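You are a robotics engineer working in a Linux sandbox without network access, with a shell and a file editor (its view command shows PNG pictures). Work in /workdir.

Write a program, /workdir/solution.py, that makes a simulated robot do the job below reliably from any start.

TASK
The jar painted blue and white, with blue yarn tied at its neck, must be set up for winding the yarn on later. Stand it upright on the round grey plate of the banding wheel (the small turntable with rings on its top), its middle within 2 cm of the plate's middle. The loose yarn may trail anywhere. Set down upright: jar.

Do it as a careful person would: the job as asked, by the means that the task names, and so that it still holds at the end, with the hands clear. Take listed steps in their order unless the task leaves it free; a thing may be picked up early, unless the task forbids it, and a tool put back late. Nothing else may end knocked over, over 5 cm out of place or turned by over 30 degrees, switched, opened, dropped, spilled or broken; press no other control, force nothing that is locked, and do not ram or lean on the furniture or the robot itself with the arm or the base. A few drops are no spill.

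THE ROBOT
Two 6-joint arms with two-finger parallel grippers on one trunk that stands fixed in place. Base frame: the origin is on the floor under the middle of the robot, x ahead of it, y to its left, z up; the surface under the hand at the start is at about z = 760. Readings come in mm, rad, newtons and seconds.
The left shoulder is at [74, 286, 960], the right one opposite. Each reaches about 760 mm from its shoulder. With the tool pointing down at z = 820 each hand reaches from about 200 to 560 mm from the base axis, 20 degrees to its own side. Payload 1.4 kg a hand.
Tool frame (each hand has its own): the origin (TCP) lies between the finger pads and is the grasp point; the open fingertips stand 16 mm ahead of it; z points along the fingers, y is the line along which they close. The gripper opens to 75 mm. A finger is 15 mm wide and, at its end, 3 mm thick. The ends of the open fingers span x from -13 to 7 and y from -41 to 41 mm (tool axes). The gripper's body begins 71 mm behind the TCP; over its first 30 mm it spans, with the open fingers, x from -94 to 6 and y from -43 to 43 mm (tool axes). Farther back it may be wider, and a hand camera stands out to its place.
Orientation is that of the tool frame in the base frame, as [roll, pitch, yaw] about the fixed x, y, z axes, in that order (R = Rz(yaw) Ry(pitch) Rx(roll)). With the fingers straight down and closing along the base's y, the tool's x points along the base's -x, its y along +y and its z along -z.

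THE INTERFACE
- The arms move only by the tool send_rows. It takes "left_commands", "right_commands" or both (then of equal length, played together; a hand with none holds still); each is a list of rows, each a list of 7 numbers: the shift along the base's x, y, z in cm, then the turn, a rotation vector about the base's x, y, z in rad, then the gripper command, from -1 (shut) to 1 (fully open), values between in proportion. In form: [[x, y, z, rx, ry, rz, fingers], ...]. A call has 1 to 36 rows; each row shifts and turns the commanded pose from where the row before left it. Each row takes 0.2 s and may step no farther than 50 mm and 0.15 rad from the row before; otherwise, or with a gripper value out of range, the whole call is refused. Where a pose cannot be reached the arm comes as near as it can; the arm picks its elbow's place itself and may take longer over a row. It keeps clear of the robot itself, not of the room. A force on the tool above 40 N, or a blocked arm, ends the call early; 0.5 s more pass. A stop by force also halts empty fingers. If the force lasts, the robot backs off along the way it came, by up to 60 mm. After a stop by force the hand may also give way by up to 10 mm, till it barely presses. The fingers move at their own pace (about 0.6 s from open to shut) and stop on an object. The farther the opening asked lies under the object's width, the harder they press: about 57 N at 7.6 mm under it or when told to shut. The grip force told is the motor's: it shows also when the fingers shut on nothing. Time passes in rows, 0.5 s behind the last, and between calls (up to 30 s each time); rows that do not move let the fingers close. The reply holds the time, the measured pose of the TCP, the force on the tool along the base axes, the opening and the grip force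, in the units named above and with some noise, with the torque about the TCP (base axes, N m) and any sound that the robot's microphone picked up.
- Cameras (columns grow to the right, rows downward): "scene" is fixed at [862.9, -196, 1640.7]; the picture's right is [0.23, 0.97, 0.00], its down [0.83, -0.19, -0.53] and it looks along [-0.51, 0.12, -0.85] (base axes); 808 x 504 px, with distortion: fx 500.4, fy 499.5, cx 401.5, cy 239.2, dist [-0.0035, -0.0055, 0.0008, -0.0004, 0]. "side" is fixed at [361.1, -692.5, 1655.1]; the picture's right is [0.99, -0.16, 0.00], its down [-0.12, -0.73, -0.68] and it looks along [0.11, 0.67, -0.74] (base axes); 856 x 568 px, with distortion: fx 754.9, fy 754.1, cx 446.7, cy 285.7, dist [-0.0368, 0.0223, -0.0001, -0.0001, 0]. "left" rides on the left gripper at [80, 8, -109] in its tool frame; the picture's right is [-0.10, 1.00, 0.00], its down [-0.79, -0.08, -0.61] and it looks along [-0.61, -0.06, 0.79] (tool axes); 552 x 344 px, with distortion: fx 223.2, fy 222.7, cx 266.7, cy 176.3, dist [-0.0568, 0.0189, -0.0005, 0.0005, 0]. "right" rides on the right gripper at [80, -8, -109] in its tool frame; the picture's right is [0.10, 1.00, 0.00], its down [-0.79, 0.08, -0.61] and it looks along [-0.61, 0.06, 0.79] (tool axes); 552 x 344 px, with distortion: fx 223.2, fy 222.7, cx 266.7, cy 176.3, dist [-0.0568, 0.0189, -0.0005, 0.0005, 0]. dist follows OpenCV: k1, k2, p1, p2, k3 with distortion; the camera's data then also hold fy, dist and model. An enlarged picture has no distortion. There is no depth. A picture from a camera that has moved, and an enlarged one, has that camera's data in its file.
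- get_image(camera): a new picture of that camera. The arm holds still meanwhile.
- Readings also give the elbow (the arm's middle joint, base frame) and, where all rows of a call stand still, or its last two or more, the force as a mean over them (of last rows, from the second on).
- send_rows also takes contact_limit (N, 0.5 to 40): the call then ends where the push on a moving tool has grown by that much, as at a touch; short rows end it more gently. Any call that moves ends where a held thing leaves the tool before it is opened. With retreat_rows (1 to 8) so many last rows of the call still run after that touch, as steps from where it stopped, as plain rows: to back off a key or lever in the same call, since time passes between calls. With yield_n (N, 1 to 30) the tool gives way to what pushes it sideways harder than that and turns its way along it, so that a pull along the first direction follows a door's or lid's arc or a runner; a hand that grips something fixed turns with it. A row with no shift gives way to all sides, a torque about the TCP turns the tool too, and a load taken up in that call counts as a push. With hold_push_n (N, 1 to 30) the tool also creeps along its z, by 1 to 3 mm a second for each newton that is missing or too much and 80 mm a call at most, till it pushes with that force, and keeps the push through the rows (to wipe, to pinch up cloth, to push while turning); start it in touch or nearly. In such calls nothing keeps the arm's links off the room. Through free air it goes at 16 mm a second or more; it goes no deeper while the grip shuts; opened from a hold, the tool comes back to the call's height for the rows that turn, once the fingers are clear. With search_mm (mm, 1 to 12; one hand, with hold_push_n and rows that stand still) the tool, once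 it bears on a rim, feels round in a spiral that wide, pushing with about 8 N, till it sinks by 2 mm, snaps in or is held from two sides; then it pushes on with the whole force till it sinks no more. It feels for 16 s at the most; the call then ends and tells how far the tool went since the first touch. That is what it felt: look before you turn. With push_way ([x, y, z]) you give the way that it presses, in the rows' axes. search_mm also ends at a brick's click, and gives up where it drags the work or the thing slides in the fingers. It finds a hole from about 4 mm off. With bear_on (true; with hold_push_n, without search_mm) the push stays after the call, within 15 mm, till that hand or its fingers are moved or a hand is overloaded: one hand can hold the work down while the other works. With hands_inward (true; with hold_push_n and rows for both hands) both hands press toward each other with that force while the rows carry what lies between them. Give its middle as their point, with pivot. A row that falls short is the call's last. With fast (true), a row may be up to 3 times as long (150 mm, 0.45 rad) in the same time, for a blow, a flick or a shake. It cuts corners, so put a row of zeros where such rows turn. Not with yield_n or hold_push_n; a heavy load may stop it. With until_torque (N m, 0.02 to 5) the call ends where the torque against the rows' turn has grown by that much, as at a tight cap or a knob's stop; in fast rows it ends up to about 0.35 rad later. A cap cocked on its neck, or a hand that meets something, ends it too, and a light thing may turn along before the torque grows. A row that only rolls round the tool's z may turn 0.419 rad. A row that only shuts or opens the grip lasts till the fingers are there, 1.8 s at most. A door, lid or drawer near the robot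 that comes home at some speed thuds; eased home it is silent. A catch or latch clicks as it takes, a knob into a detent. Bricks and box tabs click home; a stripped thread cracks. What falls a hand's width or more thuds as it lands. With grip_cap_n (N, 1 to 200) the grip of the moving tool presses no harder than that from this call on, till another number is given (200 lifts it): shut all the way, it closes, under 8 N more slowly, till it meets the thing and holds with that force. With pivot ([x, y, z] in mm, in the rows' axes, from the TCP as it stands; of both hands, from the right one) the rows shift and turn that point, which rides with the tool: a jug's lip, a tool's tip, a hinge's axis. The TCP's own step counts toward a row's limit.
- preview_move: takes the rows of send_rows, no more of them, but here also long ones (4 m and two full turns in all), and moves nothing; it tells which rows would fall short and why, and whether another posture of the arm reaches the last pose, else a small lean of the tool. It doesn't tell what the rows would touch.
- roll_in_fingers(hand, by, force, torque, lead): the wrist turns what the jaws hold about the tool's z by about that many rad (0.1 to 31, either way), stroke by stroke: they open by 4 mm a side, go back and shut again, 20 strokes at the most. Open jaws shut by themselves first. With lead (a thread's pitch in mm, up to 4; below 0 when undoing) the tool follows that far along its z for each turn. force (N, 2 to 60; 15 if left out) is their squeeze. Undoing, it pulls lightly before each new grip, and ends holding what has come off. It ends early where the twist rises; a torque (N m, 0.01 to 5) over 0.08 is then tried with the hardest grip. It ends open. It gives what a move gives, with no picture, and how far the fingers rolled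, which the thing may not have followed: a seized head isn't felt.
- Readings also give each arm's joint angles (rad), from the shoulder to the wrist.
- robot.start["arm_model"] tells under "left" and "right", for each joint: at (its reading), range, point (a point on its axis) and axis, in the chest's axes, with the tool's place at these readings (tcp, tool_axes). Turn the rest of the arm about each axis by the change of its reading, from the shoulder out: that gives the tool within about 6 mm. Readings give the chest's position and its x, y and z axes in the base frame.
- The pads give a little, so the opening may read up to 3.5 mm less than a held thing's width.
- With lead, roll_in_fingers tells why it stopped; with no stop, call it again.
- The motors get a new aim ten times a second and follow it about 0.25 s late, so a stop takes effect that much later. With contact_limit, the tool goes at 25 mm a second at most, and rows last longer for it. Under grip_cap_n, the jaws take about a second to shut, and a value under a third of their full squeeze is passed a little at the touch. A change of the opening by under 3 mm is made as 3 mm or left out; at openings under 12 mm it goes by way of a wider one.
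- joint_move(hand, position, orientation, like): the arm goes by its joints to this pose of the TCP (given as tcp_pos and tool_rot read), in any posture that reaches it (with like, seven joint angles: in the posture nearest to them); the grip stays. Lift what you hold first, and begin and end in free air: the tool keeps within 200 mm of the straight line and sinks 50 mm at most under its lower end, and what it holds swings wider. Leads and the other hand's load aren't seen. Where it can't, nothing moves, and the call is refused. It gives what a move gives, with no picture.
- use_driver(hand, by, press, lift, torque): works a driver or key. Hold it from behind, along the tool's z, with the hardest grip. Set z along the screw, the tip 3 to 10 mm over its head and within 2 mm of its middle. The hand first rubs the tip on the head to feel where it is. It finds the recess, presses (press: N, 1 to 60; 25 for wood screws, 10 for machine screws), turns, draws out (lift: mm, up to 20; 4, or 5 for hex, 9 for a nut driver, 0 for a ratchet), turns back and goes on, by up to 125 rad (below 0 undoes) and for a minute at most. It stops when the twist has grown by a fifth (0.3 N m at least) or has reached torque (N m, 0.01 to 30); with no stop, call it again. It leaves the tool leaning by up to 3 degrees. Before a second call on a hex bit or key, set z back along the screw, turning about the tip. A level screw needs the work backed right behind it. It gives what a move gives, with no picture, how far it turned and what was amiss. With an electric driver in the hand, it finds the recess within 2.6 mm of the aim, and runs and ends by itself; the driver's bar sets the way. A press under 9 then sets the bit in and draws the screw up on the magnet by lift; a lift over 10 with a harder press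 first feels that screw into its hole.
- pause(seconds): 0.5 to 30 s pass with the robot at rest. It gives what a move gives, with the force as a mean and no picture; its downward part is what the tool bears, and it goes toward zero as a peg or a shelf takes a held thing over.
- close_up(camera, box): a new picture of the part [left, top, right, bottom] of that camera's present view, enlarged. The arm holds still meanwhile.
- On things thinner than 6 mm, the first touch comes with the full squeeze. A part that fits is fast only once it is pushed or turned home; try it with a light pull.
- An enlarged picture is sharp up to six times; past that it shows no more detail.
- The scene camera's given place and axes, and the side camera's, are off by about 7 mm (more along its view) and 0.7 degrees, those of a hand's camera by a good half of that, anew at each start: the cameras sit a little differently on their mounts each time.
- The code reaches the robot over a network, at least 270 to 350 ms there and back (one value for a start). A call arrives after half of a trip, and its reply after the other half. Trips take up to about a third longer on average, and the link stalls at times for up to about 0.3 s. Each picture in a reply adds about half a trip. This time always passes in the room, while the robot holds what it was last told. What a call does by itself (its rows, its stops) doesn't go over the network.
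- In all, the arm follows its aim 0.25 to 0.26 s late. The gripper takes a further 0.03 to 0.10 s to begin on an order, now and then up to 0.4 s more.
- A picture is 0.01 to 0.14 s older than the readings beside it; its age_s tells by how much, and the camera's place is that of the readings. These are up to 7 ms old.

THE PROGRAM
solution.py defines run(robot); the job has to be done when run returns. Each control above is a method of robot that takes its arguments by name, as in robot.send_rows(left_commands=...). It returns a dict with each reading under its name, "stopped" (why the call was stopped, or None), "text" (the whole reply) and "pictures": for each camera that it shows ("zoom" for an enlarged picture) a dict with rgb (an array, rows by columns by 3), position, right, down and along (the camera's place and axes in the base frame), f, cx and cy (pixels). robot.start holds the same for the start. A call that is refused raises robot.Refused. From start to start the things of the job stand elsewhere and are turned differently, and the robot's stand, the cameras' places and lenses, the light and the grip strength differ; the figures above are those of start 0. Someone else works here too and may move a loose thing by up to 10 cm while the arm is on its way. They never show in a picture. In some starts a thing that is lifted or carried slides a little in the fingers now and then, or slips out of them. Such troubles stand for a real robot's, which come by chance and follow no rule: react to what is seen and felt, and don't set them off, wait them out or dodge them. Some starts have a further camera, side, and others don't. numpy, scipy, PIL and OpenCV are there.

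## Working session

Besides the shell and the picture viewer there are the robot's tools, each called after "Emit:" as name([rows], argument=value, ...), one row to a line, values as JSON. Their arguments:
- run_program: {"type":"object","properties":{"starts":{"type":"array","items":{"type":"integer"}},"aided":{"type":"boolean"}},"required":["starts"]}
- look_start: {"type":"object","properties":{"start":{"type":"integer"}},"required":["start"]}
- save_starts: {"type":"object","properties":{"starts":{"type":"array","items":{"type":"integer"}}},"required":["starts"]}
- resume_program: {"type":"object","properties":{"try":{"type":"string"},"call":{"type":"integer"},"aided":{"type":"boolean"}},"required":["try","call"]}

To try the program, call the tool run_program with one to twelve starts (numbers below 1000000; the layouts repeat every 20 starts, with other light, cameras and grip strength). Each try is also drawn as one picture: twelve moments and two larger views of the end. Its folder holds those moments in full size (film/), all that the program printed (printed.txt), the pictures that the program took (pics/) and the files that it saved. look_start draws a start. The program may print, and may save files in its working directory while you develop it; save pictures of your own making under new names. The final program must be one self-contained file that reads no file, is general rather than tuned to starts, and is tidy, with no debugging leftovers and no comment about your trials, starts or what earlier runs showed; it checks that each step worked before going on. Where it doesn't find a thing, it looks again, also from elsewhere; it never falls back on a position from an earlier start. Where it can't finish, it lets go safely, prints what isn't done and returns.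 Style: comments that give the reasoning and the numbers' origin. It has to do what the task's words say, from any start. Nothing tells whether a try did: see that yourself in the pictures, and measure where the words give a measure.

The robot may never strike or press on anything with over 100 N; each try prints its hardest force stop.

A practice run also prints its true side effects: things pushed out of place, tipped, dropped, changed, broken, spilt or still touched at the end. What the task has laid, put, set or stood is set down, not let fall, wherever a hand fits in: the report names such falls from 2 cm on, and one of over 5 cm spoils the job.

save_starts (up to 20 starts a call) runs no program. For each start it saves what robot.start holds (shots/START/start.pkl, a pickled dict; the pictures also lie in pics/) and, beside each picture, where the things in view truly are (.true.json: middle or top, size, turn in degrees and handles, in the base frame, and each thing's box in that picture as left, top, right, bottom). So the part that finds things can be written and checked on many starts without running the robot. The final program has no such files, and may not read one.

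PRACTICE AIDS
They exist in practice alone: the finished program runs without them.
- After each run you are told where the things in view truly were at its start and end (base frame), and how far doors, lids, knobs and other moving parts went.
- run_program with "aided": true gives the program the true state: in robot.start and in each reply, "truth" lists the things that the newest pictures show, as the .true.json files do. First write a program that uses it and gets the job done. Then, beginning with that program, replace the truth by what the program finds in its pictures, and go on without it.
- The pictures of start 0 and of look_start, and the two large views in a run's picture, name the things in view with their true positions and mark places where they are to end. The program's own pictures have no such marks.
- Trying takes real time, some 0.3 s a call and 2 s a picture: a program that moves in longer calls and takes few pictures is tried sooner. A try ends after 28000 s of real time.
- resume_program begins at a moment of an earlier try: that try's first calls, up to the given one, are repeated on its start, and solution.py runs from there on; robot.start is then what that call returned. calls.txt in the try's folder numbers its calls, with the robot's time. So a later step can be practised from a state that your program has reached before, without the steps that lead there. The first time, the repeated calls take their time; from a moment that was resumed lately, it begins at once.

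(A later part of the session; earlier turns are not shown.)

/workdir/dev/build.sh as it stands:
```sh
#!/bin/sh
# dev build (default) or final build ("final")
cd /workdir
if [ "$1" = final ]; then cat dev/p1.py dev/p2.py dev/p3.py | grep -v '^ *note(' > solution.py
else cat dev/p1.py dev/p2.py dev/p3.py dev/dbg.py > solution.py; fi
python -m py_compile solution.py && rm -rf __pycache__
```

```bash
cd /workdir; dev/build.sh final; wc -l solution.py; sed -n 1,420p solution.py
```

```text
1189 solution.py
"""Stand the blue and white jar on the middle of the banding wheel.

The jar's body (81 mm) is wider than the gripper opens, so it is carried by its square shoulder
(73 mm), with the hand leaning forward.  Where no arm can face the shoulder's free flats, the jar
is first turned by its neck.  Jar, plate and fingers are found by fitting their known outlines to
the pictures.  Neither the cameras' places nor the arm's readings are exact, so all that has to be
exact is measured within one picture: the jar against the fingers in the hand's camera, and the
jar's foot against the plate's rings.  Lengths are in mm, angles in rad.
"""
from dataclasses import dataclass, replace
from itertools import product

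import cv2
import numpy as np
from scipy.ndimage import map_coordinates, uniform_filter1d
from scipy.optimize import least_squares
from scipy.spatial.transform import Rotation
from scipy.special import expit

UP = np.array([0.0, 0.0, 1.0])
DEG = np.pi / 180
TABLE_Z = 760.0                       # given with the robot

# The jar, measured by fitting outlines to enlarged pictures.  Its cross-section is the rounded
# square |x|^n + |y|^n = a^n, with a and n changing over the height above its foot.
JAR_HEIGHTS = [0, 2, 5, 12, 48, 68, 76, 84, 92, 100, 108, 113, 117, 119.5, 121]
JAR_HALF_WIDTHS = [31, 34, 37, 39.8, 40.3, 39.8, 37.6, 34.7, 32.7, 32.7, 34.5, 35.7, 35.7, 34, 30]
JAR_POWER_HEIGHTS, JAR_POWERS = [60, 90, 118], [3.2, 3.2, 2.3]
PAINT_LINE = 60.0                     # blue below, white above
SHOULDER = 121.0                      # the paint ends here, and the clear neck begins
MOUTH_RADIUS = 26.5                   # of the dark hole in the white shoulder
YARN_HEIGHT, YARN_RADIUS = 125.0, 33.5   # the turns that are tied round the neck
JAR_TOP = 135.0
# The jar's x axis runs through the flat that the yarn hangs down.  The yarn is too thin to be
# found reliably, but the leaves on the white paint tell the sides apart.
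LEAVES_HEADING, LEAVES_SPAN = -80 * DEG, 116 * DEG

# The wheel's plate, measured likewise.
PLATE_HEIGHT = 60.0
PLATE_RADIUS = 84.0
RING_RADII = (25.0, 45.0, 65.0)
TOUCHING = 115.0                      # jar and wheel touch at 124 mm; less what a picture is off

# An open finger's outline in the tool frame, as the hand's camera sees it: the far edge of the
# pad as (z, x) and the edge of its back as (z, y).
PAD_EDGE = np.array([[-26, -33.3], [-16, -27], [-8, -22], [0, -16.9], [6, -11.5], [12, -6.1]])
BACK_EDGE = np.array([[-30, 52.3], [-20, 47.9], [-10, 44.3], [0, 42.6], [10, 40.8], [15, 39.6]])
FINGERTIP = np.array([4.8, 39.0, 16.0])
FULL_OPENING = 75.0


# ---------------------------------------------------------------- geometry and pictures

def unit(v):
    return v / np.linalg.norm(v, axis=-1, keepdims=True)


def turn(vector):
    return Rotation.from_rotvec(vector).as_matrix()


def level(angle):
    """Horizontal unit vectors at these headings."""
    return np.stack([np.cos(angle), np.sin(angle), np.zeros_like(angle)], -1)


def heading(v):
    return np.arctan2(v[..., 1], v[..., 0])


def flat_distance(a, b):
    return float(np.linalg.norm((a - b)[:2]))


def grid(*axes):
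    return np.stack(np.meshgrid(*axes, indexing="ij"), -1).reshape(-1, len(axes))


@dataclass
class Pose:
    """A thing's place (the jar's foot, the plate's top) and axes, with the share of its outline
    that the picture confirmed."""
    at: np.ndarray
    axes: np.ndarray
    support: float = 0.0

    def point(self, height):
        return self.at + height * self.axes[:, 2]

    @property
    def tilt(self):
        return float(np.arccos(np.clip(self.axes[2, 2], -1, 1)))


UNSEEN = Pose(np.zeros(3), np.eye(3))
SURE = 0.4                            # true fits have a support over 0.5, false ones under 0.35


def surest(poses):
    return max(poses, key=lambda pose: pose.support, default=UNSEEN)


class View:
    """A picture that can be asked for its colour at points in space."""

    def __init__(self, picture, shift=0.0):
        self.picture = picture
        self.eye = np.asarray(picture["position"]) + shift
        self.axes = np.array([picture[k] for k in ("right", "down", "along")]).T
        self.rgb = cv2.GaussianBlur(picture["rgb"].astype(np.float32), (0, 0), 0.8)  # the grain

    def project(self, points):
        p = self.picture
        local = (points - self.eye) @ self.axes
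        depth = np.maximum(local[..., 2], 1.0)
        x, y = local[..., 0] / depth, local[..., 1] / depth
        k1, k2, p1, p2, k3 = p.get("dist", np.zeros(5))
        r2 = np.minimum(x * x + y * y, 2.5)      # beyond the corners the polynomial folds back
        radial = 1 + r2 * (k1 + r2 * (k2 + r2 * k3))
        u = x * radial + 2 * p1 * x * y + p2 * (r2 + 2 * x * x)
        v = y * radial + 2 * p2 * x * y + p1 * (r2 + 2 * y * y)
        return np.stack([p["cx"] + p["f"] * u, p["cy"] + p.get("fy", p["f"]) * v], -1)

    def colour(self, points):
        """Red, green and blue at the points; NaN outside the picture."""
        where = np.moveaxis(self.project(points), -1, 0)[::-1]
        return np.stack([map_coordinates(self.rgb[..., c], where, order=1, cval=np.nan)
                         for c in range(3)], -1)

    def pixel_size(self, point):
        return abs((point - self.eye) @ self.axes[:, 2]) / self.picture["f"]


def tones(rgb):
    """Log ratios, which shade and exposure hardly change: blue over green, green over red, and
    log brightness.  The first two are about (0.1, 0.15) on the white paint, (0.15, 0.7) on the
    blue paint, (-0.5, 0.2) on the cloth and (0, 0) on the plate; casts shift them by 0.07."""
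    r, g, b = np.moveaxis(np.log(rgb + 8.0), -1, 0)
    return b - g, g - r, (r + g + b) / 3


def contrast(a, b):
    """How clearly two colours differ, from 0 to 1."""
    return 1 - np.exp(-np.linalg.norm(a - b, axis=-1) / (0.1 * (a + b).mean(-1) + 10))


def mean_seen(values, least=0.3):
    """Mean over the last axis of what lies in the picture; 0 where too little does."""
    seen = np.isfinite(values)
    return np.nansum(values, -1) / np.maximum(seen.sum(-1), 1) * (seen.mean(-1) >= least)


def peaks(places, scores, count, apart):
    """The best places that lie well apart."""
    found = []
    while len(found) < count and len(scores) and scores.max() > 0:
        found.append(places[scores.argmax()])
        scores = np.where(np.linalg.norm(places - found[-1], axis=1) < apart, 0, scores)
    return found


def fit_outline(view, model, start, prior, spread, reaches):
    """Move a model from `start` till its edges lie on the picture's.

    Each edge point is searched across its edge, within a reach that shrinks from round to round.
    What the picture cannot tell is held near the pose `prior`; `spread` is how far (level, in
    height, in tilt, in turn) the thing may be expected from that.
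    """
    at, axes = start.at.copy(), start.axes.copy()
    stiffness = 1 / np.repeat(spread, [2, 1, 2, 1]) ** 2
    support = 0.0
    for reach in reaches:
        points, tangents, outward, kinds = model.edges((view.eye - at) @ axes)
        arms = points @ axes.T
        across = unit(np.cross(tangents @ axes.T, at + arms - view.eye))
        across *= np.sign(np.sum(across * (outward @ axes.T), 1))[:, None]
        step = max(0.25, view.pixel_size(at) / 2, reach / 20)
        half = int(np.ceil(reach / step))
        band = max(3, round(model.band / step)) | 1
        offsets = step * np.arange(-half - 2 * band, half + 2 * band + 1)
        line = view.colour((at + arms)[:, None] + across[:, None] * offsets[:, None])
        seen = np.isfinite(line).all((1, 2))
        if seen.sum() < 0.25 * len(seen):
            return Pose(at, axes)
        line, arms, across, kinds = line[seen], arms[seen], across[seen], kinds[seen]
        smooth = uniform_filter1d(line, band, axis=1)

        def beside(colours, by):
            return colours[:, 2 * band + by:2 * band + by + 2 * half + 1]

        match = model.match(kinds, {k: beside(smooth, k * band) for k in range(-2, 3)},
                            {k: beside(line, 2 * k) for k in range(-1, 2)})
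        found = offsets[2 * band + match.argmax(1)]
        strong = (match.max(1) > 0.25) & (abs(found) < half * step)
        slopes = np.hstack([across, np.cross(arms, across)])
        drift = np.r_[at - prior.at, Rotation.from_matrix(axes @ prior.axes.T).as_rotvec()]
        noise = max(reach / 4, view.pixel_size(at) / 2)
        change = np.zeros(6)
        for scale in (4, 2, 1, 1, 1):
            # Yarn and leaves give false edges: a point counts less the farther it is off.
            # Neighbours share their errors, so about five points count as one measurement.
            miss = found - slopes @ change
            weight = strong / (1 + (miss / (scale * noise)) ** 2) ** 2 / (5 * noise ** 2)
            change = np.linalg.solve((slopes.T * weight) @ slopes + np.diag(stiffness),
                                     (slopes.T * weight) @ found - stiffness * drift)
        at, axes = at + change[:3], turn(change[3:]) @ axes
        close = abs(found - slopes @ change) < max(0.8, view.pixel_size(at))
        support = (strong & close).sum() / max(len(found), 0.5 * len(seen))
    return Pose(at, axes, float(support))


# ---------------------------------------------------------------- the jar

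class Jar:
    WHITE, BLUE, PAINT, MOUTH, YARN = range(5)
    band = 1.5                        # the colours on both sides of an edge are means over this

    @staticmethod
    def radius(height, angle):
        n = np.interp(height, JAR_POWER_HEIGHTS, JAR_POWERS)
        return (np.interp(height, JAR_HEIGHTS, JAR_HALF_WIDTHS)
                / (abs(np.cos(angle)) ** n + abs(np.sin(angle)) ** n) ** (1 / n))

    def surface(self, height, angle):
        return self.radius(height, angle)[..., None] * level(angle) + height[..., None] * UP

    def __init__(self):
        heights = np.r_[0, 1, 2, 3.5, np.arange(5, 117, 2.5), 117, 118.5, 120, SHOULDER]
        height, angle = np.meshgrid(heights, np.linspace(0, 2 * np.pi, 97), indexing="ij")
        self.mesh = self.surface(height, angle)
        self.normals = unit(np.cross(np.gradient(self.mesh, axis=1),
                                     np.gradient(self.mesh, axis=0)))
        self.normals[0], self.normals[-1] = -UP, UP

    def hidden(self, points, eye, along):
        """Whether the sight line through each point meets the jar at these distances."""
        p = points[:, None] + unit(eye - points)[:, None] * along[:, None]
        within = np.hypot(p[..., 0], p[..., 1]) < self.radius(p[..., 2], heading(p)) - 0.5
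        return (within & (p[..., 2] > 0.5) & (p[..., 2] < SHOULDER - 0.5)).any(1)

    def edges(self, eye):
        """Points, tangents, outward directions and kinds of the edges that show from `eye`."""
        facing = np.sum((eye - self.mesh) * self.normals, -1)
        both = np.concatenate([self.mesh, self.normals], -1)
        grazed = []
        for a, b in ((np.s_[:, :-1], np.s_[:, 1:]), (np.s_[:-1], np.s_[1:])):
            flips = facing[a] * facing[b] < 0
            share = (facing[a][flips] / (facing[a][flips] - facing[b][flips]))[:, None]
            grazed.append((1 - share) * both[a][flips] + share * both[b][flips])
        rim, normals = np.hsplit(np.concatenate(grazed), 2)
        # Through the neck and its yarn the shoulder's far edge doesn't show clearly.
        keep = ~self.hidden(rim, eye, np.arange(-130, 131, 6.0))
        keep &= (rim[:, 2] < SHOULDER - 4) | (eye[2] < SHOULDER)
        rim, normals = rim[keep], normals[keep]

        angle = np.linspace(0, 2 * np.pi, 96, endpoint=False)
        paint = self.surface(np.full_like(angle, PAINT_LINE), angle)
        along_paint = np.roll(paint, -1, 0) - np.roll(paint, 1, 0)
        shown = np.sum(unit(np.cross(along_paint, UP)) * unit(eye - paint), 1) > 0.12
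        paint, along_paint = paint[shown], along_paint[shown]

        # The mouth shows as a dark ellipse only from above.
        radial = level(angle[::2] if unit(eye - SHOULDER * UP)[2] > 0.15 else angle[:0])
        mouth = MOUTH_RADIUS * radial + (SHOULDER - 0.5) * UP

        # Of the yarn round the neck, only the near side is seen without glass before it.
        near = level(heading(eye) + np.linspace(-60, 60, 25) * DEG)
        yarn = YARN_RADIUS * near + YARN_HEIGHT * UP
        return (np.concatenate([rim, paint, mouth, yarn]),
                np.concatenate([np.cross(normals, eye - rim), along_paint,
                                np.cross(UP, radial), np.cross(UP, near)]),
                np.concatenate([normals, np.tile(UP, (len(paint), 1)), radial,
                                np.tile(UP, (len(yarn), 1))]),
                np.r_[np.where(rim[:, 2] > PAINT_LINE, self.WHITE, self.BLUE),
                      np.repeat([self.PAINT, self.MOUTH, self.YARN],
                                [len(paint), len(mouth), len(yarn)])])

    def match(self, kinds, broad, fine):
        """How well each place on the search lines looks like its kind of edge.  The broad colours
        choose the edge, the fine change between them places it; -1 is inside and 1 outside."""
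        blue_in, teal_in, light_in = tones(broad[-1])
        blue_out, teal_out, light_out = tones(broad[1])
        sharp = contrast(fine[-1], fine[1])
        # The jar is bluer than all that lies behind it, even a grey wall.  In the shade the cloth
        # tints it green, so its blue is set against red.
        bluer = blue_in + teal_in - blue_out - teal_out
        outline = (expit((blue_in + 0.02) / 0.03) * expit((bluer - 0.04) / 0.025)
                   * expit((0.1 - blue_out) / 0.03) * sharp)
        # Yarn that hangs beside the jar lies between its two paints in tone.
        white = outline * expit((0.32 - teal_in) / 0.03)
        blue = outline * expit((teal_in - 0.48) / 0.04)
        paint = (expit((teal_in - teal_out - 0.2) / 0.04) * expit(blue_out / 0.03)
                 * expit((light_out - light_in) / 0.05) * sharp)
        mouth = (expit((light_out - light_in - 0.1) / 0.05) * expit((blue_out + 0.03) / 0.03)
                 * expit((blue_in + 0.1) / 0.03) * sharp)
        blue_on, teal_on, _ = tones(broad[0])
        ridge = teal_on - (tones(broad[-2])[1] + tones(broad[2])[1]) / 2
        yarn = np.tanh(ridge / 0.2) * expit((blue_on - 0.08) / 0.03) * expit((0.6 - teal_on) / 0.04)
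        return np.choose(kinds[:, None], [white, blue, paint, mouth, yarn])

    @staticmethod
    def likeness(view, feet):
        """For a jar standing at each place: is there blue paint below, bluish white above, a
        darker mouth, and no more jar to its sides?"""
        toward = heading(view.eye - feet)[:, None]

        def sample(radius, heights, angles):
            height, angle = grid(heights, angles).T
            return tones(view.colour(feet[:, None] + radius * level(toward + angle * DEG)
                                     + height[:, None] * UP))

        blue, teal, _ = sample(40, [15, 32, 50], [-50, -25, 0, 25, 50])
        foot = expit((teal - 0.35) / 0.06) * expit(blue / 0.04) * expit((0.42 - blue) / 0.04)
        blue, teal, light = sample(35, [72, 86, 100, 114], [-60, -30, 0, 30, 60])
        body = expit((blue - 0.01) / 0.03) * expit((0.4 - teal) / 0.08)
        blue, _, dark = sample(12, [SHOULDER], [0, 90, 180, 270])
        mouth = expit((blue + 0.05) / 0.04) * expit((mean_seen(light)[:, None] - dark) / 0.15)
        blue, teal, _ = sample(56, [15, 45, 80, 115], [-90, 90])
        beside = 1 - expit((blue - 0.03) / 0.03) * expit((teal - 0.08) / 0.04)
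        return ((mean_seen(foot) + 0.15) * mean_seen(body) * (mean_seen(mouth) + 0.5)
                * (mean_seen(beside) + 0.2))

    def leaves(self, view, jar):
        """How much better the painted leaves fit this pose, or its half turn, than the two
        quarter turns that have the same outline."""
        rows = (self.mesh[:, 0, 2] > 66) & (self.mesh[:, 0, 2] < 102)
        points, eye = self.mesh[rows], (view.eye - jar.at) @ jar.axes
        light = tones(view.colour(jar.at + points @ jar.axes.T))[2]
        shown = np.isfinite(light) & (np.sum(unit(eye - points) * self.normals[rows], -1) > 0.2)
        shown[shown] = ~self.hidden(points[shown], eye, np.arange(6, 60, 6))
        white = np.where(shown, light, 0).max(0)
        # Leaves cover about a third of their zone; shade darkens the white by up to 0.35.
        dark = expit((white - light - 0.45) / 0.07)[shown] - 0.12
        angle = heading(points[shown]) - LEAVES_HEADING
        fits = [dark @ (np.cos(angle - k * np.pi / 2) > np.cos(LEAVES_SPAN / 2)) for k in range(4)]
        return max(fits[::2]) - max(fits[1::2])

    def find(self, view, feet, spread, tries=3):
        """The best fit of a standing jar near any of these places."""
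        blue, _, _ = tones(view.colour(feet + 90 * UP))
        likely = feet[blue > -0.1]
        yaws = turn(np.outer([0, 30, 60], UP) * DEG)          # the body repeats every 90 degrees

        def fit(foot, axes):
            prior = Pose(np.r_[foot[:2], np.median(feet[:, 2])], axes)
            return fit_outline(view, self, Pose(foot, axes), prior, (*spread, 1.0),
                               (20, 14, 10, 7, 5, 4, 3, 3))

        places = peaks(likely, self.likeness(view, likely), tries, 50)
        best = surest(fit(foot, axes) for foot in places for axes in yaws)
        if 0.1 < best.support < 0.65:
            # Where little of the jar is in view, the fit may have caught on a neighbouring edge.
            around = best.at + 15 * level(np.arange(6) * np.pi / 3)
            best = surest([best, *(fit(foot, yaws[k % 3]) for k, foot in enumerate(around))])
        return best


# ---------------------------------------------------------------- the plate

class Plate:
    RING, RIM = range(2)
    band = 1.5

    def edges(self, _):
        radial = level(np.linspace(0, 2 * np.pi, 60, endpoint=False))
        radii = np.repeat([*RING_RADII, PLATE_RADIUS], len(radial))
        radial = np.tile(radial, (len(RING_RADII) + 1, 1))
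        return (radii[:, None] * radial, np.cross(UP, radial), radial,
                np.where(radii < PLATE_RADIUS, self.RING, self.RIM))

    @staticmethod
    def grey(rgb):
        """The metal mirrors the lamps, so it may be anything from mid grey to pure white."""
        blue, teal, light = tones(rgb)
        return (expit((0.17 - abs(blue)) / 0.025) * expit((0.15 - abs(teal)) / 0.025)
                * expit((light - 4.2) / 0.1))

    def match(self, kinds, broad, fine):
        inside, outside = broad[-1], broad[1]
        darker = np.minimum(inside.mean(-1), outside.mean(-1)) / (fine[0].mean(-1) + 1) - 1
        ring = np.tanh(darker / 0.06) * self.grey(inside) * self.grey(outside)
        rim = self.grey(inside) * contrast(fine[-1], fine[1]) * contrast(inside, outside)
        return np.choose(kinds[:, None], [ring, rim])

    def likeness(self, view, tops):
        """For a plate at each place: is it grey within its rim, and different beyond?"""
        radial = level(np.linspace(0, 2 * np.pi, 20, endpoint=False))
        within, inner, outer = (view.colour(tops[:, None] + radius * radial)
                                for radius in (55, PLATE_RADIUS - 8, PLATE_RADIUS + 8))
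        return mean_seen(self.grey(within) * self.grey(inner) * contrast(inner, outer), 0.5)

    def find(self, view, tops, spread, tries=3):
        """The best fit of the plate near any of these places."""
        cross = 55 * level(np.arange(4) * np.pi / 2)
        likely = tops[mean_seen(self.grey(view.colour(tops[:, None] + cross))) > 0.3]

        def fit(top):
            prior = Pose(np.r_[top[:2], np.median(tops[:, 2])], np.eye(3))
            return fit_outline(view, self, Pose(top, np.eye(3)), prior, (*spread, 1.0),
                               (9, 7, 5, 4, 3))

        return surest(map(fit, peaks(likely, self.likeness(view, likely), tries, 40)))


JAR, PLATE = Jar(), Plate()


# ---------------------------------------------------------------- the hand camera's mount

def mount_error(view, tcp, axes):
    """How far the hand's camera sits from its given place, in tool axes, and how clear the fit is.

    The error is some 4 mm, too much for fingers with 1 mm to spare on each side.  They are always
    in view, so their outline is shifted till it parts dark finger from lighter ground best.
    """
    def finger_edge(grow):
        z = np.linspace(-22, 11, 14)
        pad = np.c_[np.interp(z, *PAD_EDGE.T), np.full_like(z, FULL_OPENING / 2 - grow), z]
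        back = np.c_[np.full_like(z, 6.0), np.interp(z, *BACK_EDGE.T) + grow, z]
        tip = FINGERTIP + grow * np.array([0.6, 0, 0.8]) + np.outer([-0.5, 0, 0.5], [0, 1, 0])
```

```bash
cd /workdir; sed -n 420,800p solution.py
```

```text
        tip = FINGERTIP + grow * np.array([0.6, 0, 0.8]) + np.outer([-0.5, 0, 0.5], [0, 1, 0])
        one = np.concatenate([pad, back, tip])
        return np.concatenate([one, one * [1, -1, 1]])

    error, clarity = np.zeros(3), 0.0
    for step in (1.5, 0.6, 0.2):
        errors = error + step * grid(*[np.arange(-8, 9)] * 3)
        inner, outer = (view.colour(tcp + (finger_edge(grow) - errors[:, None]) @ axes.T)[..., 1]
                        for grow in np.array([-1, 1]) * max(step, 0.7))
        scores = mean_seen(np.tanh(4 * (outer - inner) / (outer + inner + 10)))
        error, clarity = errors[scores.argmax()], scores.max()
    return error, float(clarity)


# ---------------------------------------------------------------- the arms

class Setback(Exception):
    """A step did not work; the job goes on from a fresh look."""


class Stuck(Exception):
    """The job can't go on."""


def tool_axes(toward, lean, up=UP):
    """Fingers that point along a heading, `lean` off straight down, and close level."""
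    y = unit(np.cross(up, level(toward)))
    z = np.sin(lean) * np.cross(y, up) - np.cos(lean) * up
    return np.column_stack([np.cross(y, z), y, z])


class Arm:
    def __init__(self, robot, name):
        self.robot, self.name = robot, name
        self.reading = robot.start
        self.grip = 1.0
        model = robot.start["arm_model"][name]
        chest, origin = np.array(robot.start["chest axes"]), robot.start["chest position"]
        moving = np.diff(model["range"])[:, 0] > 0
        self.rest, self.range = np.array(model["at"])[moving], np.array(model["range"])[moving]
        self.joint_points = np.array(model["point"])[moving] @ chest + origin
        self.joint_axes = unit(np.array(model["axis"])[moving] @ chest)
        self.rest_tcp = model["tcp"] @ chest + origin
        self.rest_axes = (model["tool_axes"] @ chest).T
        self.base = self.joint_points[0]

    @property
    def tcp(self):
        return np.array(self.reading[self.name + "_tcp_pos"])

    @property
    def axes(self):
        return Rotation.from_euler("xyz", self.reading[self.name + "_tool_rot"]).as_matrix()

    @property
    def width(self):
        return self.reading[self.name + "_width"]

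    def toward(self, point):
        return heading(point - self.base)

    def posture(self, tcp, axes):
        """The joint angles that come nearest to a pose, and by how much they miss it."""
        def miss(joints):
            at, turned = self.rest_tcp, self.rest_axes
            turns = turn(self.joint_axes * (joints - self.rest)[:, None])
            for point, rotation in zip(self.joint_points[::-1], turns[::-1]):
                at, turned = point + rotation @ (at - point), rotation @ turned
            return np.r_[at - tcp, 200 * Rotation.from_matrix(turned @ axes.T).as_rotvec()]

        low, high = self.range[:, 0] + 0.05, self.range[:, 1] - 0.05
        fit = least_squares(miss, np.clip(self.rest, low + 0.1, high - 0.1), bounds=(low, high),
                            ftol=1e-3, max_nfev=30)
        return fit.x, np.linalg.norm(fit.fun)

    def reaches(self, tcp, axes, spare):
        """Whether the joints can take this pose, even if it lay `spare` farther out."""
        return self.posture(tcp + spare * level(self.toward(tcp)), axes)[1] < 0.5

    def send(self, rows):
        """Play rows of shift (mm) and turn; any stop is a setback."""
        commands = [[*np.divide(row[:3], 10), *row[3:], self.grip] for row in rows]
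        try:
            self.reading = self.robot.send_rows(
                **{self.name + "_commands": np.array(commands, float).tolist()})
        except self.robot.Refused as refusal:
            raise Setback(f"the {self.name} arm's move was refused: {refusal}") from refusal
        if self.reading["stopped"]:
            raise Setback(f"the {self.name} arm stopped: {self.reading['stopped']}")

    def move(self, tcp, axes=None, pace=30.0):
        """Add to the command what the hand lacks of a pose, along a straight line, easing in and
        out; `pace` is the longest row.  Near full stretch a short way takes a long turn of the
        elbow, and the arm swings on unless that stays under 0.05 rad a row."""
        axes = self.axes if axes is None else axes
        step = np.r_[tcp - self.tcp, Rotation.from_matrix(axes @ self.axes.T).as_rotvec()]
        bending = abs(self.posture(tcp, axes)[0] - self.posture(self.tcp, self.axes)[0]).max()
        need = max(np.linalg.norm(step[:3]) / pace, 300 * np.linalg.norm(step[3:]) / pace,
                   bending / 0.05)
        count = int(np.clip(np.ceil(need * np.pi / 2), 1, 35))
        shares = -np.diff(np.cos(np.linspace(0, np.pi, count + 1))) / 2
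        self.send([*np.outer(shares, step), np.zeros(6)])

    def set_grip(self, grip):
        self.grip = grip
        self.send([np.zeros(6)] * 3)


# ---------------------------------------------------------------- the cameras

TABLE = grid(np.arange(200, 1000, 6.0), np.arange(-600, 600, 6.0), [TABLE_Z])
JAR_BOX = grid([-55, 55], [-55, 55], [-10, JAR_TOP + 10])
PLATE_BOX = grid([-95, 95], [-95, 95], [0])


@dataclass
class Sight:
    """What one camera shows from one place."""
    view: View
    jar: Pose
    plate: Pose

    @property
    def support(self):
        return min(self.jar.support, self.plate.support)


def around(place, span):
    steps = np.arange(-span, span + 1, 5.0)
    return place + grid(steps, steps, [0])


def enlarge(robot, name, view, points):
    """A new, enlarged picture of what shows these points in `view`; None if too little does."""
    where, size = view.project(points), view.rgb.shape[1::-1]
    low, high = np.clip(where.min(0), 0, size), np.clip(where.max(0), 0, size)
    if min(high - low) < 20:
        return None
    try:
        reply = robot.close_up(camera=name, box=[int(edge) for edge in (*low, *high)])
    except robot.Refused:
        return None
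    return View(reply["pictures"]["zoom"], view.eye - view.picture["position"])


class HandCamera:
    """What it sees is placed by the arm's readings, and so shares their errors: aiming the hand
    at such a place brings the fingers to the thing itself."""

    def __init__(self, arm):
        self.arm = arm
        self.mount, self.clarity = np.zeros(3), 0.0
        self.close = None
        self.last = arm.robot.start["pictures"][arm.name], arm.tcp, arm.axes

    def whole(self):
        arm = self.arm
        picture = arm.robot.get_image(camera=arm.name)["pictures"][arm.name]
        if arm.width > FULL_OPENING - 1:
            mount, clarity = mount_error(View(picture), arm.tcp, arm.axes)
            if clarity > self.clarity:
                self.mount, self.clarity = mount, clarity
        return View(picture, arm.axes @ self.mount)

    def enlarged(self, points):
        arm, (picture, tcp, axes) = self.arm, self.last
        since = arm.axes @ axes.T
        now = {key: since @ picture[key] for key in ("right", "down", "along")}
        now["position"] = arm.tcp + since @ (picture["position"] - tcp)
        return enlarge(arm.robot, arm.name, View(picture | now, arm.axes @ self.mount), points)

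    @staticmethod
    def search(model, view, places):
        """A thing anywhere among these places.  The readings may put it 30 mm too high or low."""
        places = np.concatenate([places + rise * UP for rise in (-30, -15, 0, 15, 30)])
        return model.find(view, places, (50, 20, 4 * DEG))

    def survey(self, place):
        """The standing jar and the plate, within 250 mm of a place on the table."""
        view, places = self.whole(), around(place, 250)
        plate = self.search(PLATE, view, places + PLATE_HEIGHT * UP)
        jars = [self.search(JAR, view, places)]
        if plate.support > SURE:
            jars.append(self.search(JAR, view, around(plate.at, 70)))
        return Sight(view, surest(jars), plate)

    def track(self, jar):
        """The jar close to where it is expected, or None."""
        across = np.outer([-65, 65], self.arm.axes[:, 1])
        box = np.concatenate([jar.point(height) + across for height in (-10, JAR_TOP + 15)])
        self.close = self.enlarged(box)
        if self.close is None:
            return None

        def fit(offset):
            return fit_outline(self.close, JAR, Pose(jar.at + offset, jar.axes), jar,
                               (15, 15, 1.5 * DEG, 5 * DEG), (14, 10, 7, 5, 4, 3, 2))

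        best = fit(0)
        if best.support < 0.55:
            best = surest([best, *map(fit, np.concatenate([10 * np.eye(3), -10 * np.eye(3)]))])
        # From close by, fingers and raised leaves hide much of the outline.  So a weaker fit will
        # do if it lies as expected: one that has nothing to hold on to wanders off.
        steady = np.linalg.norm(best.point(SHOULDER) - jar.point(SHOULDER)) < 7
        return best if best.support > (0.75 * SURE if steady else SURE) else None


class FixedCamera:
    """Its given place is some 7 mm and 0.7 degrees off.  That shifts all that it sees alike, so
    the way from the jar to the plate is still exact."""

    def __init__(self, robot, name):
        self.robot, self.name = robot, name
        self.view = self.close = None
        self.plate = UNSEEN

    def look(self):
        """Take a picture, and tell whether it shows the plate.  Glare washes the rings out of
        the whole picture, but less so out of an enlarged one."""
        self.view = View(self.robot.get_image(camera=self.name)["pictures"][self.name])
        rough = PLATE.find(self.view, TABLE + PLATE_HEIGHT * UP, (50, 7, DEG))
        for guess in (rough, self.plate):
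            close = guess.support > 0.1 and self.enlarged(guess.at + PLATE_BOX)
            if not close:
                continue
            plate = PLATE.find(close, around(guess.at, 20), (30, 7, DEG), 1)
            # Behind hand and jar little may show of it, but enough to tell that it hasn't moved.
            if plate.support > SURE / 2 and flat_distance(plate.at, self.plate.at) < 6:
                self.plate = surest([self.plate, plate])
                return True
            if plate.support > SURE:
                self.plate = plate
                return True
        return False

    def enlarged(self, points):
        self.close = enlarge(self.robot, self.name, self.view, points)
        return self.close

    def jar_near(self, foot, span):
        """The jar within `span` of a place, from an enlarged picture."""
        close = self.enlarged(foot + JAR_BOX * [1 + span / 80, 1 + span / 80, 1])
        return JAR.find(close, around(foot, span), (30, 4, 4 * DEG), 2) if close else UNSEEN

    def survey(self):
        """The standing jar and the plate."""
        seen = self.look()
        plate = self.plate if seen else UNSEEN
        jar = JAR.find(self.view, TABLE, (50, 7, DEG))
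        # Taken to stand on the table, a jar on the plate would seem to stand within the wheel.
        if jar.support > SURE / 2 and flat_distance(jar.at, plate.at) > TOUCHING:
            jar = self.jar_near(jar.at, 15)
            if jar.support > SURE:
                return Sight(self.close, jar, plate)
        jar = self.jar_near(plate.at, 70) if seen else UNSEEN
        within = flat_distance(jar.at, plate.at) < PLATE_RADIUS
        return Sight(self.close, jar if within else UNSEEN, plate)


# ---------------------------------------------------------------- where to take the jar

@dataclass
class Grip:
    pad: tuple                        # the point between the pads (tool axes) that goes ...
    height: float                     # ... on the jar's axis at this height
    sink: float                       # the last part of the way, which is straight down
    widths: tuple                     # what the shut fingers should read
    steepest: float                   # the least lean of the hand off straight down


# The shoulder's upright sides are the only sure hold: the pads go some 25 mm down past its corner,
# which leaves room for a slide.  It is 73 mm wide across the flats and too wide across the corners.
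# Across the flat that the yarn hangs down, yarn and shoulder jam even in the open fingers.  So the
# fingers point along the jar's x axis.
SHOULDER_GRIP = Grip((-5, 0, -5), 105.0, 39.0, (70.0, 74.7), 45 * DEG)
# The neck can be taken from any side, but is short and tapers, so any slide ends in a fall.  It
# serves to turn or shift the jar just clear of what it stands on.  Steeper fingers than these would
# put their tips on the shoulder.
NECK_GRIP = Grip((6, 0, 7), 130.0, 0.0, (59.0, 70.0), 55 * DEG)

# A flatter hand reaches farther, but brings its camera, which hangs under it, nearer the wheel.
# Each lean comes with what it costs in the choice of a plan.
LEANS = [(lean * DEG, (lean - 55) ** 2 / 40 * DEG) for lean in range(45, 86, 5)]
CAMERA = np.array([80.0, 0.0, -109.0])   # in tool axes, given with the robot
# Reach to spare, and what it costs to do with so little: near full stretch the arm sways.
SPARES = ((50.0, 0.0), (35.0, 8 * DEG), (20.0, 30 * DEG), (8.0, 60 * DEG))

CLEARANCE = 28.0                      # under the carried jar: the readings' heights err by 15 mm
BESIDE = 165.0                        # from the plate's middle, 30 mm clear of the jar's corners
CENTRED = 13.0                        # the task's 20 mm, less what a picture may be off
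UPRIGHT = 8 * DEG                     # yarn under the foot gives 3 degrees, a steep view may add 4


@dataclass
class Plan:
    arm: Arm
    grip: Grip
    toward: float
    lean: float
    turn_to: tuple = None             # place and heading to put the jar down in, if not the plate

    def pose(self, jar, short=0.0, above=0.0):
        up = jar.axes[:, 2]
        axes = tool_axes(self.toward, self.lean, up)
        aim = jar.point(self.grip.height + above) - short * np.cross(axes[:, 1], up)
        return aim - axes @ self.grip.pad, axes

    def works(self, jar, plate, spare, foot, swing=0.0):
        """Whether the hand can hold the jar with its foot there, and keep its camera off the
        wheel; `swing` is its heading against the line from its shoulder."""
        there = replace(self, toward=self.arm.toward(foot) + swing)
        tcp, axes = there.pose(Pose(foot, jar.axes))
        camera = tcp + axes @ CAMERA
        over_plate = (camera - foot) @ jar.axes[:, 2] + foot[2] - plate.at[2]
        clear = over_plate > 40 or flat_distance(camera, plate.at) > PLATE_RADIUS + 45
        return clear and self.lean >= self.grip.steepest and self.arm.reaches(tcp, axes, spare)

    def error(self, jar):
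        """How far the fingers are beyond, beside and above their place on the jar."""
        arm, up = self.arm, jar.axes[:, 2]
        ahead = unit(np.cross(arm.axes[:, 1], up))
        off = arm.tcp + arm.axes @ self.grip.pad - jar.point(self.grip.height)
        return off @ np.column_stack([ahead, np.cross(up, ahead), up])


def askew(jar, toward):
    """The turn from a heading to the jar's x axis, either way along it."""
    return (heading(jar.axes[:, 0]) - toward + np.pi / 2) % np.pi - np.pi / 2


def on_plate(jar):
    return jar.at[2] > TABLE_Z + PLATE_HEIGHT / 2


def beside(middle, place, distance=BESIDE):
    """The spot beside the wheel on the side of a place."""
    return np.r_[middle[:2], place[2]] + distance * level(heading(place - middle))


def plan_lift(arms, jar, plate, grip):
    """The easiest way to take the jar to the plate with this grip, if there is any."""
    options = []
    for arm, slant, (lean, flat), (spare, tight) in product(
            arms, (0, 6 * DEG, 12 * DEG), LEANS, SPARES):
        off = askew(jar, arm.toward(jar.at)) * (grip is SHOULDER_GRIP)
        swing = off - np.clip(off, -slant, slant)
        if abs(swing) < 45 * DEG:
            options.append((flat + tight + slant + abs(swing) / 4, arm, lean, swing, spare))
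    way = [plate.at + CLEARANCE * UP]
    if not on_plate(jar):
        way += [beside(plate.at, jar.at) + (CLEARANCE + rise) * UP for rise in (0, PLATE_HEIGHT)]
    for _, arm, lean, swing, spare in sorted(options, key=lambda option: option[0]):
        plan = Plan(arm, grip, arm.toward(jar.at) + swing, lean)
        if (plan.works(jar, plate, spare, jar.at, swing)
                and all(plan.works(jar, plate, spare, foot) for foot in way)):
            return plan
    return None


def plan_turn(arms, jar, plate):
    """The easiest way to turn and shift the jar by its neck, so that the shoulder can be taken
    next; failing that, one that makes real headway.  The hand takes the jar swung to one side and
    puts it down swung to the other, nearer by if need be."""
    options = []
    for arm, pull, most, (lean, flat), (spare, tight) in product(
            arms, (0, 50, 100), np.array([[30, 40], [15, 40], [0, 40]]) * DEG, LEANS, SPARES):
        place = jar.at - pull * level(arm.toward(jar.at))
        place = beside(plate.at, place, max(BESIDE, flat_distance(place, plate.at)))
        off = askew(jar, arm.toward(jar.at))
        first = np.clip(off / 2, -most[0], most[0])
        last = np.clip(first - off, -most[1], most[1])
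        # A far jar is best brought nearer in any case.
        far = max(flat_distance(place, arm.base) - 600, 0) / 300
        cost = flat + tight + abs(off - first + last) / 2 + pull / 1000 + far
        options.append((cost, arm, lean, spare, first, place, last))
    headway, judged = None, set()
    for _, arm, lean, spare, first, place, last in sorted(options, key=lambda option: option[0]):
        plan = Plan(arm, NECK_GRIP, arm.toward(jar.at) + first, lean,
                    (place, arm.toward(place) + last))
        by = plan.turn_to[1] - plan.toward
        if ((by, *place) in judged or not plan.works(jar, plate, spare, jar.at, first)
```

```bash
cd /workdir; sed -n 800,1189p solution.py
```

```text
        if ((by, *place) in judged or not plan.works(jar, plate, spare, jar.at, first)
                or not plan.works(jar, plate, spare, place, last)):
            continue
        judged.add((by, *place))
        if plan_lift(arms, Pose(place, turn(by * UP) @ jar.axes), plate, SHOULDER_GRIP):
            return plan
        if not headway and (abs(by) > 20 * DEG or flat_distance(place, jar.at) > 40):
            headway = plan
    return headway


def choose_plan(arms, jar, plate):
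    # The plate's known height is truer than what a camera makes of it.
    plate = replace(plate, at=np.r_[plate.at[:2], jar.at[2] + PLATE_HEIGHT * (not on_plate(jar))])
    plan = plan_lift(arms, jar, plate, SHOULDER_GRIP)
    if plan is None and not on_plate(jar):
        plan = plan_turn(arms, jar, plate)
    plan = plan or plan_lift(arms, jar, plate, NECK_GRIP)
    if plan is None:
        raise Setback("the jar or the plate is out of reach")
    return plan


# ---------------------------------------------------------------- taking and carrying

# Stations of the approach, as (short of the jar, above its neck).  Each joint trails its command
# by up to 10 mm's worth in the way it last went, so every step advances: no joint turns back,
# and small corrections are then followed exactly.
APPROACH = ((90, 25), (45, 16), (18, 7), (3, 2))
SLID = 9.0                            # a third of the pads' hold on the shoulder


class Hand(Arm):
    def __init__(self, robot, name):
        super().__init__(robot, name)
        self.camera = HandCamera(self)
        self.out = False              # whether it has gone out over the table

    def park(self):
        """Out of the other arm's way and of the cameras' sight, as high as at the start.  The way
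        there begins upward: drawn straight back, the hand would first dip onto the jar."""
        side = np.sign(self.base[1])
        if side * self.tcp[1] > 400 and self.tcp[0] < 320:
            return
        if self.tcp[2] < 1020:
            self.move(self.tcp + 30 * UP, pace=15)
            self.move(self.tcp + 30 * UP - 90 * level(self.toward(self.tcp)))
        self.move(np.array([250.0, side * 470, 1020]), tool_axes(side * 0.3, 0.0))
        self.out = False

    def look_at(self, place):
        """Go above and before a place, from where the hand's camera sees a whole jar there."""
        toward = self.toward(place)
        axes = tool_axes(toward, 35 * DEG)
        for back in range(150, 500, 20):
            tcp = place + 240 * UP - back * level(toward)
            if self.reaches(tcp, axes, 35):
                break
        self.out = True
        self.move(tcp, axes)

    def sight(self, expected):
        """Go and see the jar with the hand's own camera."""
        self.look_at(expected.at)
        jar = self.camera.search(JAR, self.camera.whole(), around(expected.at, 50))
        jar = jar.support > SURE / 2 and self.camera.track(jar)
        # Cameras and readings disagree by up to 25 mm.
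        if not jar or flat_distance(jar.at, expected.at) > 40:
            raise Setback("the jar is no longer where it was seen")
        return jar

    def approach(self, plan, jar):
        """Bring the open fingers to the jar, looking again at each station."""
        for short, above in APPROACH:
            self.move(*plan.pose(jar, short, plan.grip.sink + above), pace=30 if short > 50 else 8)
            jar = self.camera.track(jar)
            if not jar:
                raise Setback("the hand's camera lost sight of the jar")
        return jar


class Load:
    """The jar between the fingers of a hand, placed by the arm's readings."""

    def __init__(self, plan, jar):
        self.plan, self.hand = plan, plan.arm
        self.table = jar.at[2] - on_plate(jar) * PLATE_HEIGHT
        self.upright = self.hand.axes
        self.in_hand = self.from_hand(jar)
        self.standing = True

    def from_hand(self, jar):
        hand = self.hand
        return Pose((jar.at - hand.tcp) @ hand.axes, hand.axes.T @ jar.axes)

    @property
    def jar(self):
        hand = self.hand
        return Pose(hand.tcp + hand.axes @ self.in_hand.at, hand.axes @ self.in_hand.axes)

    @property
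    def height(self):
        return self.jar.at[2] - self.table

    @property
    def held(self):
        return self.hand.grip < 0 and self.hand.width > NECK_GRIP.widths[0] - 4

    def look(self):
        """See where the jar now sits in the fingers, and tell whether it is there at all."""
        jar = self.hand.camera.track(self.jar)
        if not jar and self.held:
            # Off the shoulder, the fingers may still have caught the neck some 30 mm higher up.
            jar = self.hand.camera.track(replace(self.jar, at=self.jar.point(-30)))
        if jar:
            self.in_hand = self.from_hand(jar)
        return bool(jar)

    def check(self):
        self.look()
        if self.plan.error(self.jar)[2] > SLID or self.hand.width < self.plan.grip.widths[0]:
            raise Setback("the jar has slid in the fingers")

    def take(self):
        hand, plan, jar = self.hand, self.plan, self.jar
        start = plan.error(jar)[2]
        for steps in range(12):
            above = plan.error(jar)[2]
            # A finger that grazes the shoulder's corner slides by before the hand lags its command
            # by 30 mm.  One that holds out longer stands on the shoulder.
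            if above < 2.5 or 8 * steps - (start - above) > 30:
                break
            hand.move(*plan.pose(jar, above=max(above - 8, 0)), pace=5)
        self.in_hand = self.from_hand(jar)
        beyond, aside, above = plan.error(jar)
        if abs(beyond) > 8 or abs(aside) > 4 or above > 4:
            raise Setback("the fingers did not get to their place on the jar")
        hand.set_grip(-1.0)
        self.upright = hand.axes
        self.look()
        if not plan.grip.widths[0] < hand.width < plan.grip.widths[1]:
            raise Setback("the fingers did not get a good grip on the jar")

    def straighten(self, up):
        """Let the next move undo the tilt that a fixed camera sees and the readings miss."""
        self.upright = turn(np.cross(up, UP)) @ self.hand.axes

    def move(self, place, height, toward=None, pace=20.0):
        """Take the upright jar's foot to a place and a height above the table."""
        if toward is not None:
            self.upright = turn((toward - heading(self.upright[:, 2])) * UP) @ self.upright
        foot = np.r_[place[:2], self.table + height]
        self.hand.move(foot - self.upright @ self.in_hand.at, self.upright, pace)
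        if self.hand.grip < 0 and not self.held:
            raise Setback("the jar slipped out of the fingers")

    def rise(self, place, by):
        """The jar's weight bends the arm by some 25 mm and the wrist by 5 degrees.  In small
        steps that is made good before it drags the jar about."""
        goal, self.standing = self.height + by, False
        for _ in range(12):
            self.move(place, self.height + 12, pace=8)
            if self.height > goal:
                return
        raise Setback("the hand did not come up")

    def set_down(self, place, floor):
        """Lower the jar till the hand stops following: the force reading, with its friction, is
        too rough to feel a jar of 3 N land."""
        if self.height > floor + CLEARANCE + 10:
            self.move(place, floor + CLEARANCE)
        heights = [self.height]
        for _ in range(24):
            self.move(place, self.height - 6, pace=4)
            heights.append(self.height)
            # The first three steps only take up the joints' friction.  A halt that comes too high
            # up may be friction as well, and has to last longer to count.
            steps = 3 if self.height < floor + 18 else 7
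            if len(heights) > steps + 3 and heights[-steps - 1] - heights[-1] < 2.5:
                self.standing = True
                # Take the push back, or the opened hand would drop onto the shoulder.
                self.hand.send([[0, 0, 5, 0, 0, 0]] * (steps - 1))
                return
        raise Setback("the jar did not come to rest")

    def release(self):
        """Open and rise.  The fingers have only 1 mm to spare on each side, so look whether the
        jar has stayed behind."""
        self.hand.set_grip(1.0)
        place, floor = self.jar.at, self.height
        for _ in range(3):
            self.rise(place, 45)
            if not self.look() or self.plan.error(self.jar)[2] > 25:
                return
            self.set_down(place, floor)
        raise Stuck("the jar is jammed in the open fingers")


# ---------------------------------------------------------------- the job

ATTEMPTS = 20
LOOKOUTS = grid([500, 720], [-200, 200, 0], [TABLE_Z])   # 250 mm round these is all in reach


def sided(jar, sights):
    """The jar with its x axis through the yarn's flat, by all that these pictures show."""
    vote = sum(JAR.leaves(sight.view, sight.jar)
               * np.cos(2 * askew(sight.jar, heading(jar.axes[:, 0])))
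               for sight in sights if sight.jar.support > SURE)
    return jar if vote > 0 else replace(jar, axes=jar.axes @ turn(np.pi / 2 * UP))


class Job:
    def __init__(self, robot):
        self.hands = [Hand(robot, name) for name in ("left", "right")]
        self.cameras = [FixedCamera(robot, name) for name in ("scene", "side")
                        if name in robot.start["pictures"]]
        self.sights = []              # since the jar was last touched
        self.load = None
        self.middle = None            # of the plate, in the working arm's readings
        self.set_down = False         # whether the jar was last stood on the plate, not let fall

    def looks(self):
        """Sights from the fixed cameras, again with the arms out of their way, and then from a
        hand over one part of the table after another."""
        yield [camera.survey() for camera in self.cameras]
        for hand in self.hands:
            hand.park()
        yield [camera.survey() for camera in self.cameras]
        for place in LOOKOUTS:
            hand = min(self.hands, key=lambda hand: flat_distance(hand.base, place))
            hand.look_at(place)
            sight = hand.camera.survey(place)
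            hand.park()
            yield [sight]

    def find(self):
        """The jar and the plate, if possible as one and the same camera sees them."""
        self.sights = []
        for sights in self.looks():
            self.sights += sights
            best = max(sights, key=lambda sight: sight.support)
            if best.support > SURE:
                return sided(best.jar, self.sights), best.plate
        jar = surest(sight.jar for sight in self.sights)
        plate = surest(sight.plate for sight in self.sights)
        if jar.support < SURE:
            raise Stuck("no camera shows the jar standing upright")
        if plate.support < SURE:
            raise Stuck("no camera shows the wheel's plate")
        return sided(jar, self.sights), plate

    def aim(self):
        """Place the plate anew, by the way to it from the held jar that the cameras see, and tell
        how long that way is."""
        load, ways, ups = self.load, [], []
        foot = load.jar.at
        for camera in self.cameras:
            if camera.look():
                plate = camera.plate.at
                jar = camera.jar_near(np.r_[foot[:2], plate[2] - PLATE_HEIGHT + load.height], 40)
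                if jar.support > SURE:
                    ways.append(plate - jar.at)
                    ups.append(jar.axes[:, 2])
        if ways:
            self.middle = foot + np.mean(ways, 0)
            if not load.standing:
                load.straighten(np.mean(ups, 0))
        return flat_distance(foot, self.middle)

    def lift(self):
        """Take the jar just off the table, and a little away from the wheel."""
        load = self.load
        away = level(heading(load.jar.at - self.middle))
        load.rise(load.jar.at + 6 * away * (load.height < PLATE_HEIGHT / 2), 10)
        load.check()

    def bring_beside(self):
        """Carry the glass low over the table, and raise it only beside the wheel."""
        load = self.load
        load.move(load.jar.at, CLEARANCE)
        load.check()
        for _ in range(3):
            spot = beside(self.middle, load.jar.at)
            load.move(spot, CLEARANCE, load.hand.toward(spot))
            if abs(self.aim() - BESIDE) < 25:
                break
        load.check()
        spot = load.jar.at
        for _ in range(3):
            load.move(spot, PLATE_HEIGHT + CLEARANCE + 5)
            load.check()
            if load.height > PLATE_HEIGHT + CLEARANCE - 5:
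                return
        raise Setback("the jar could not be lifted above the plate")

    def stand_on_plate(self):
        load = self.load
        for _ in range(4):
            load.move(self.middle, PLATE_HEIGHT + CLEARANCE, load.hand.toward(self.middle), pace=25)
            load.look()
            if self.aim() > 15:       # less than that is made good while lowering
                continue
            load.set_down(self.middle, PLATE_HEIGHT)
            if load.height < PLATE_HEIGHT / 2:
                raise Setback("the plate was no longer under the jar")
            if self.aim() < CENTRED:
                self.set_down = True
                return
            self.lift()
        raise Setback("the jar could not be brought over the plate's middle")

    def carry(self):
        """Take the jar to where its plan says."""
        load = self.load
        load.take()
        self.set_down = False
        from_table = load.height < PLATE_HEIGHT / 2
        self.aim()
        self.lift()
        if load.plan.turn_to:
            place, toward = load.plan.turn_to
            load.move(place, CLEARANCE * 0.7, toward, pace=15)
            load.set_down(place, 0.0)
            return
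        if from_table:
            self.bring_beside()
        self.stand_on_plate()

    def move_jar(self, jar, plate):
        hand = choose_plan(self.hands, jar, plate).arm
        self.hands[hand is self.hands[0]].park()
        seen = hand.sight(jar)
        seen = sided(seen, [*self.sights, Sight(hand.camera.close, seen, UNSEEN)])
        self.middle = plate.at + seen.at - jar.at
        plan = choose_plan([hand], seen, replace(plate, at=self.middle))
        self.load = Load(plan, hand.approach(plan, seen))
        self.carry()

    def put_down(self):
        """After a setback, stand the jar on what is under it, but not on the plate's rim."""
        load = self.load
        place, floor = load.jar.at, 0.0
        distance = flat_distance(place, self.middle)
        if distance < PLATE_RADIUS / 2:
            floor = PLATE_HEIGHT
        elif distance < BESIDE - 25 and load.height > PLATE_HEIGHT / 2:
            place = beside(self.middle, place)
            load.move(place, load.height)
        load.set_down(place, floor)

    def let_go(self):
        """Leave the jar standing free and take the hands away, whatever went before."""
        for _ in range(3):
            try:
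                if self.load:
                    self.load.hand.send([np.zeros(6)] * 2)    # lets the fingers come to rest
                    if self.load.held and not self.load.standing:
                        self.put_down()
                    self.load.release()
                    self.load = None
                for hand in self.hands:
                    if hand.out:
                        hand.park()
                return
            except Setback as setback:
                print(f"Setback while letting go: {setback}.")
        raise Stuck("the hand could not be taken clear of the jar")

    def run(self):
        """Work till a fresh look shows the job done, and tell how far off the middle the jar is."""
        for attempts_left in range(ATTEMPTS, -1, -1):
            try:
                jar, plate = self.find()
                off = flat_distance(jar.point(JAR_TOP / 2), plate.at)
                if self.set_down and off < CENTRED and jar.tilt < UPRIGHT:
                    return off
                if attempts_left:
                    self.move_jar(jar, plate)
            except Setback as setback:
                print(f"Setback: {setback}.")
            self.let_go()
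        raise Stuck(f"{ATTEMPTS} attempts did not get it there")


def run(robot):
    try:
        print(f"Done: the jar stands {Job(robot).run():.0f} mm from the plate's middle.")
    except Stuck as reason:
        print(f"Not done: the jar is not set up on the plate's middle, since {reason}.")
```

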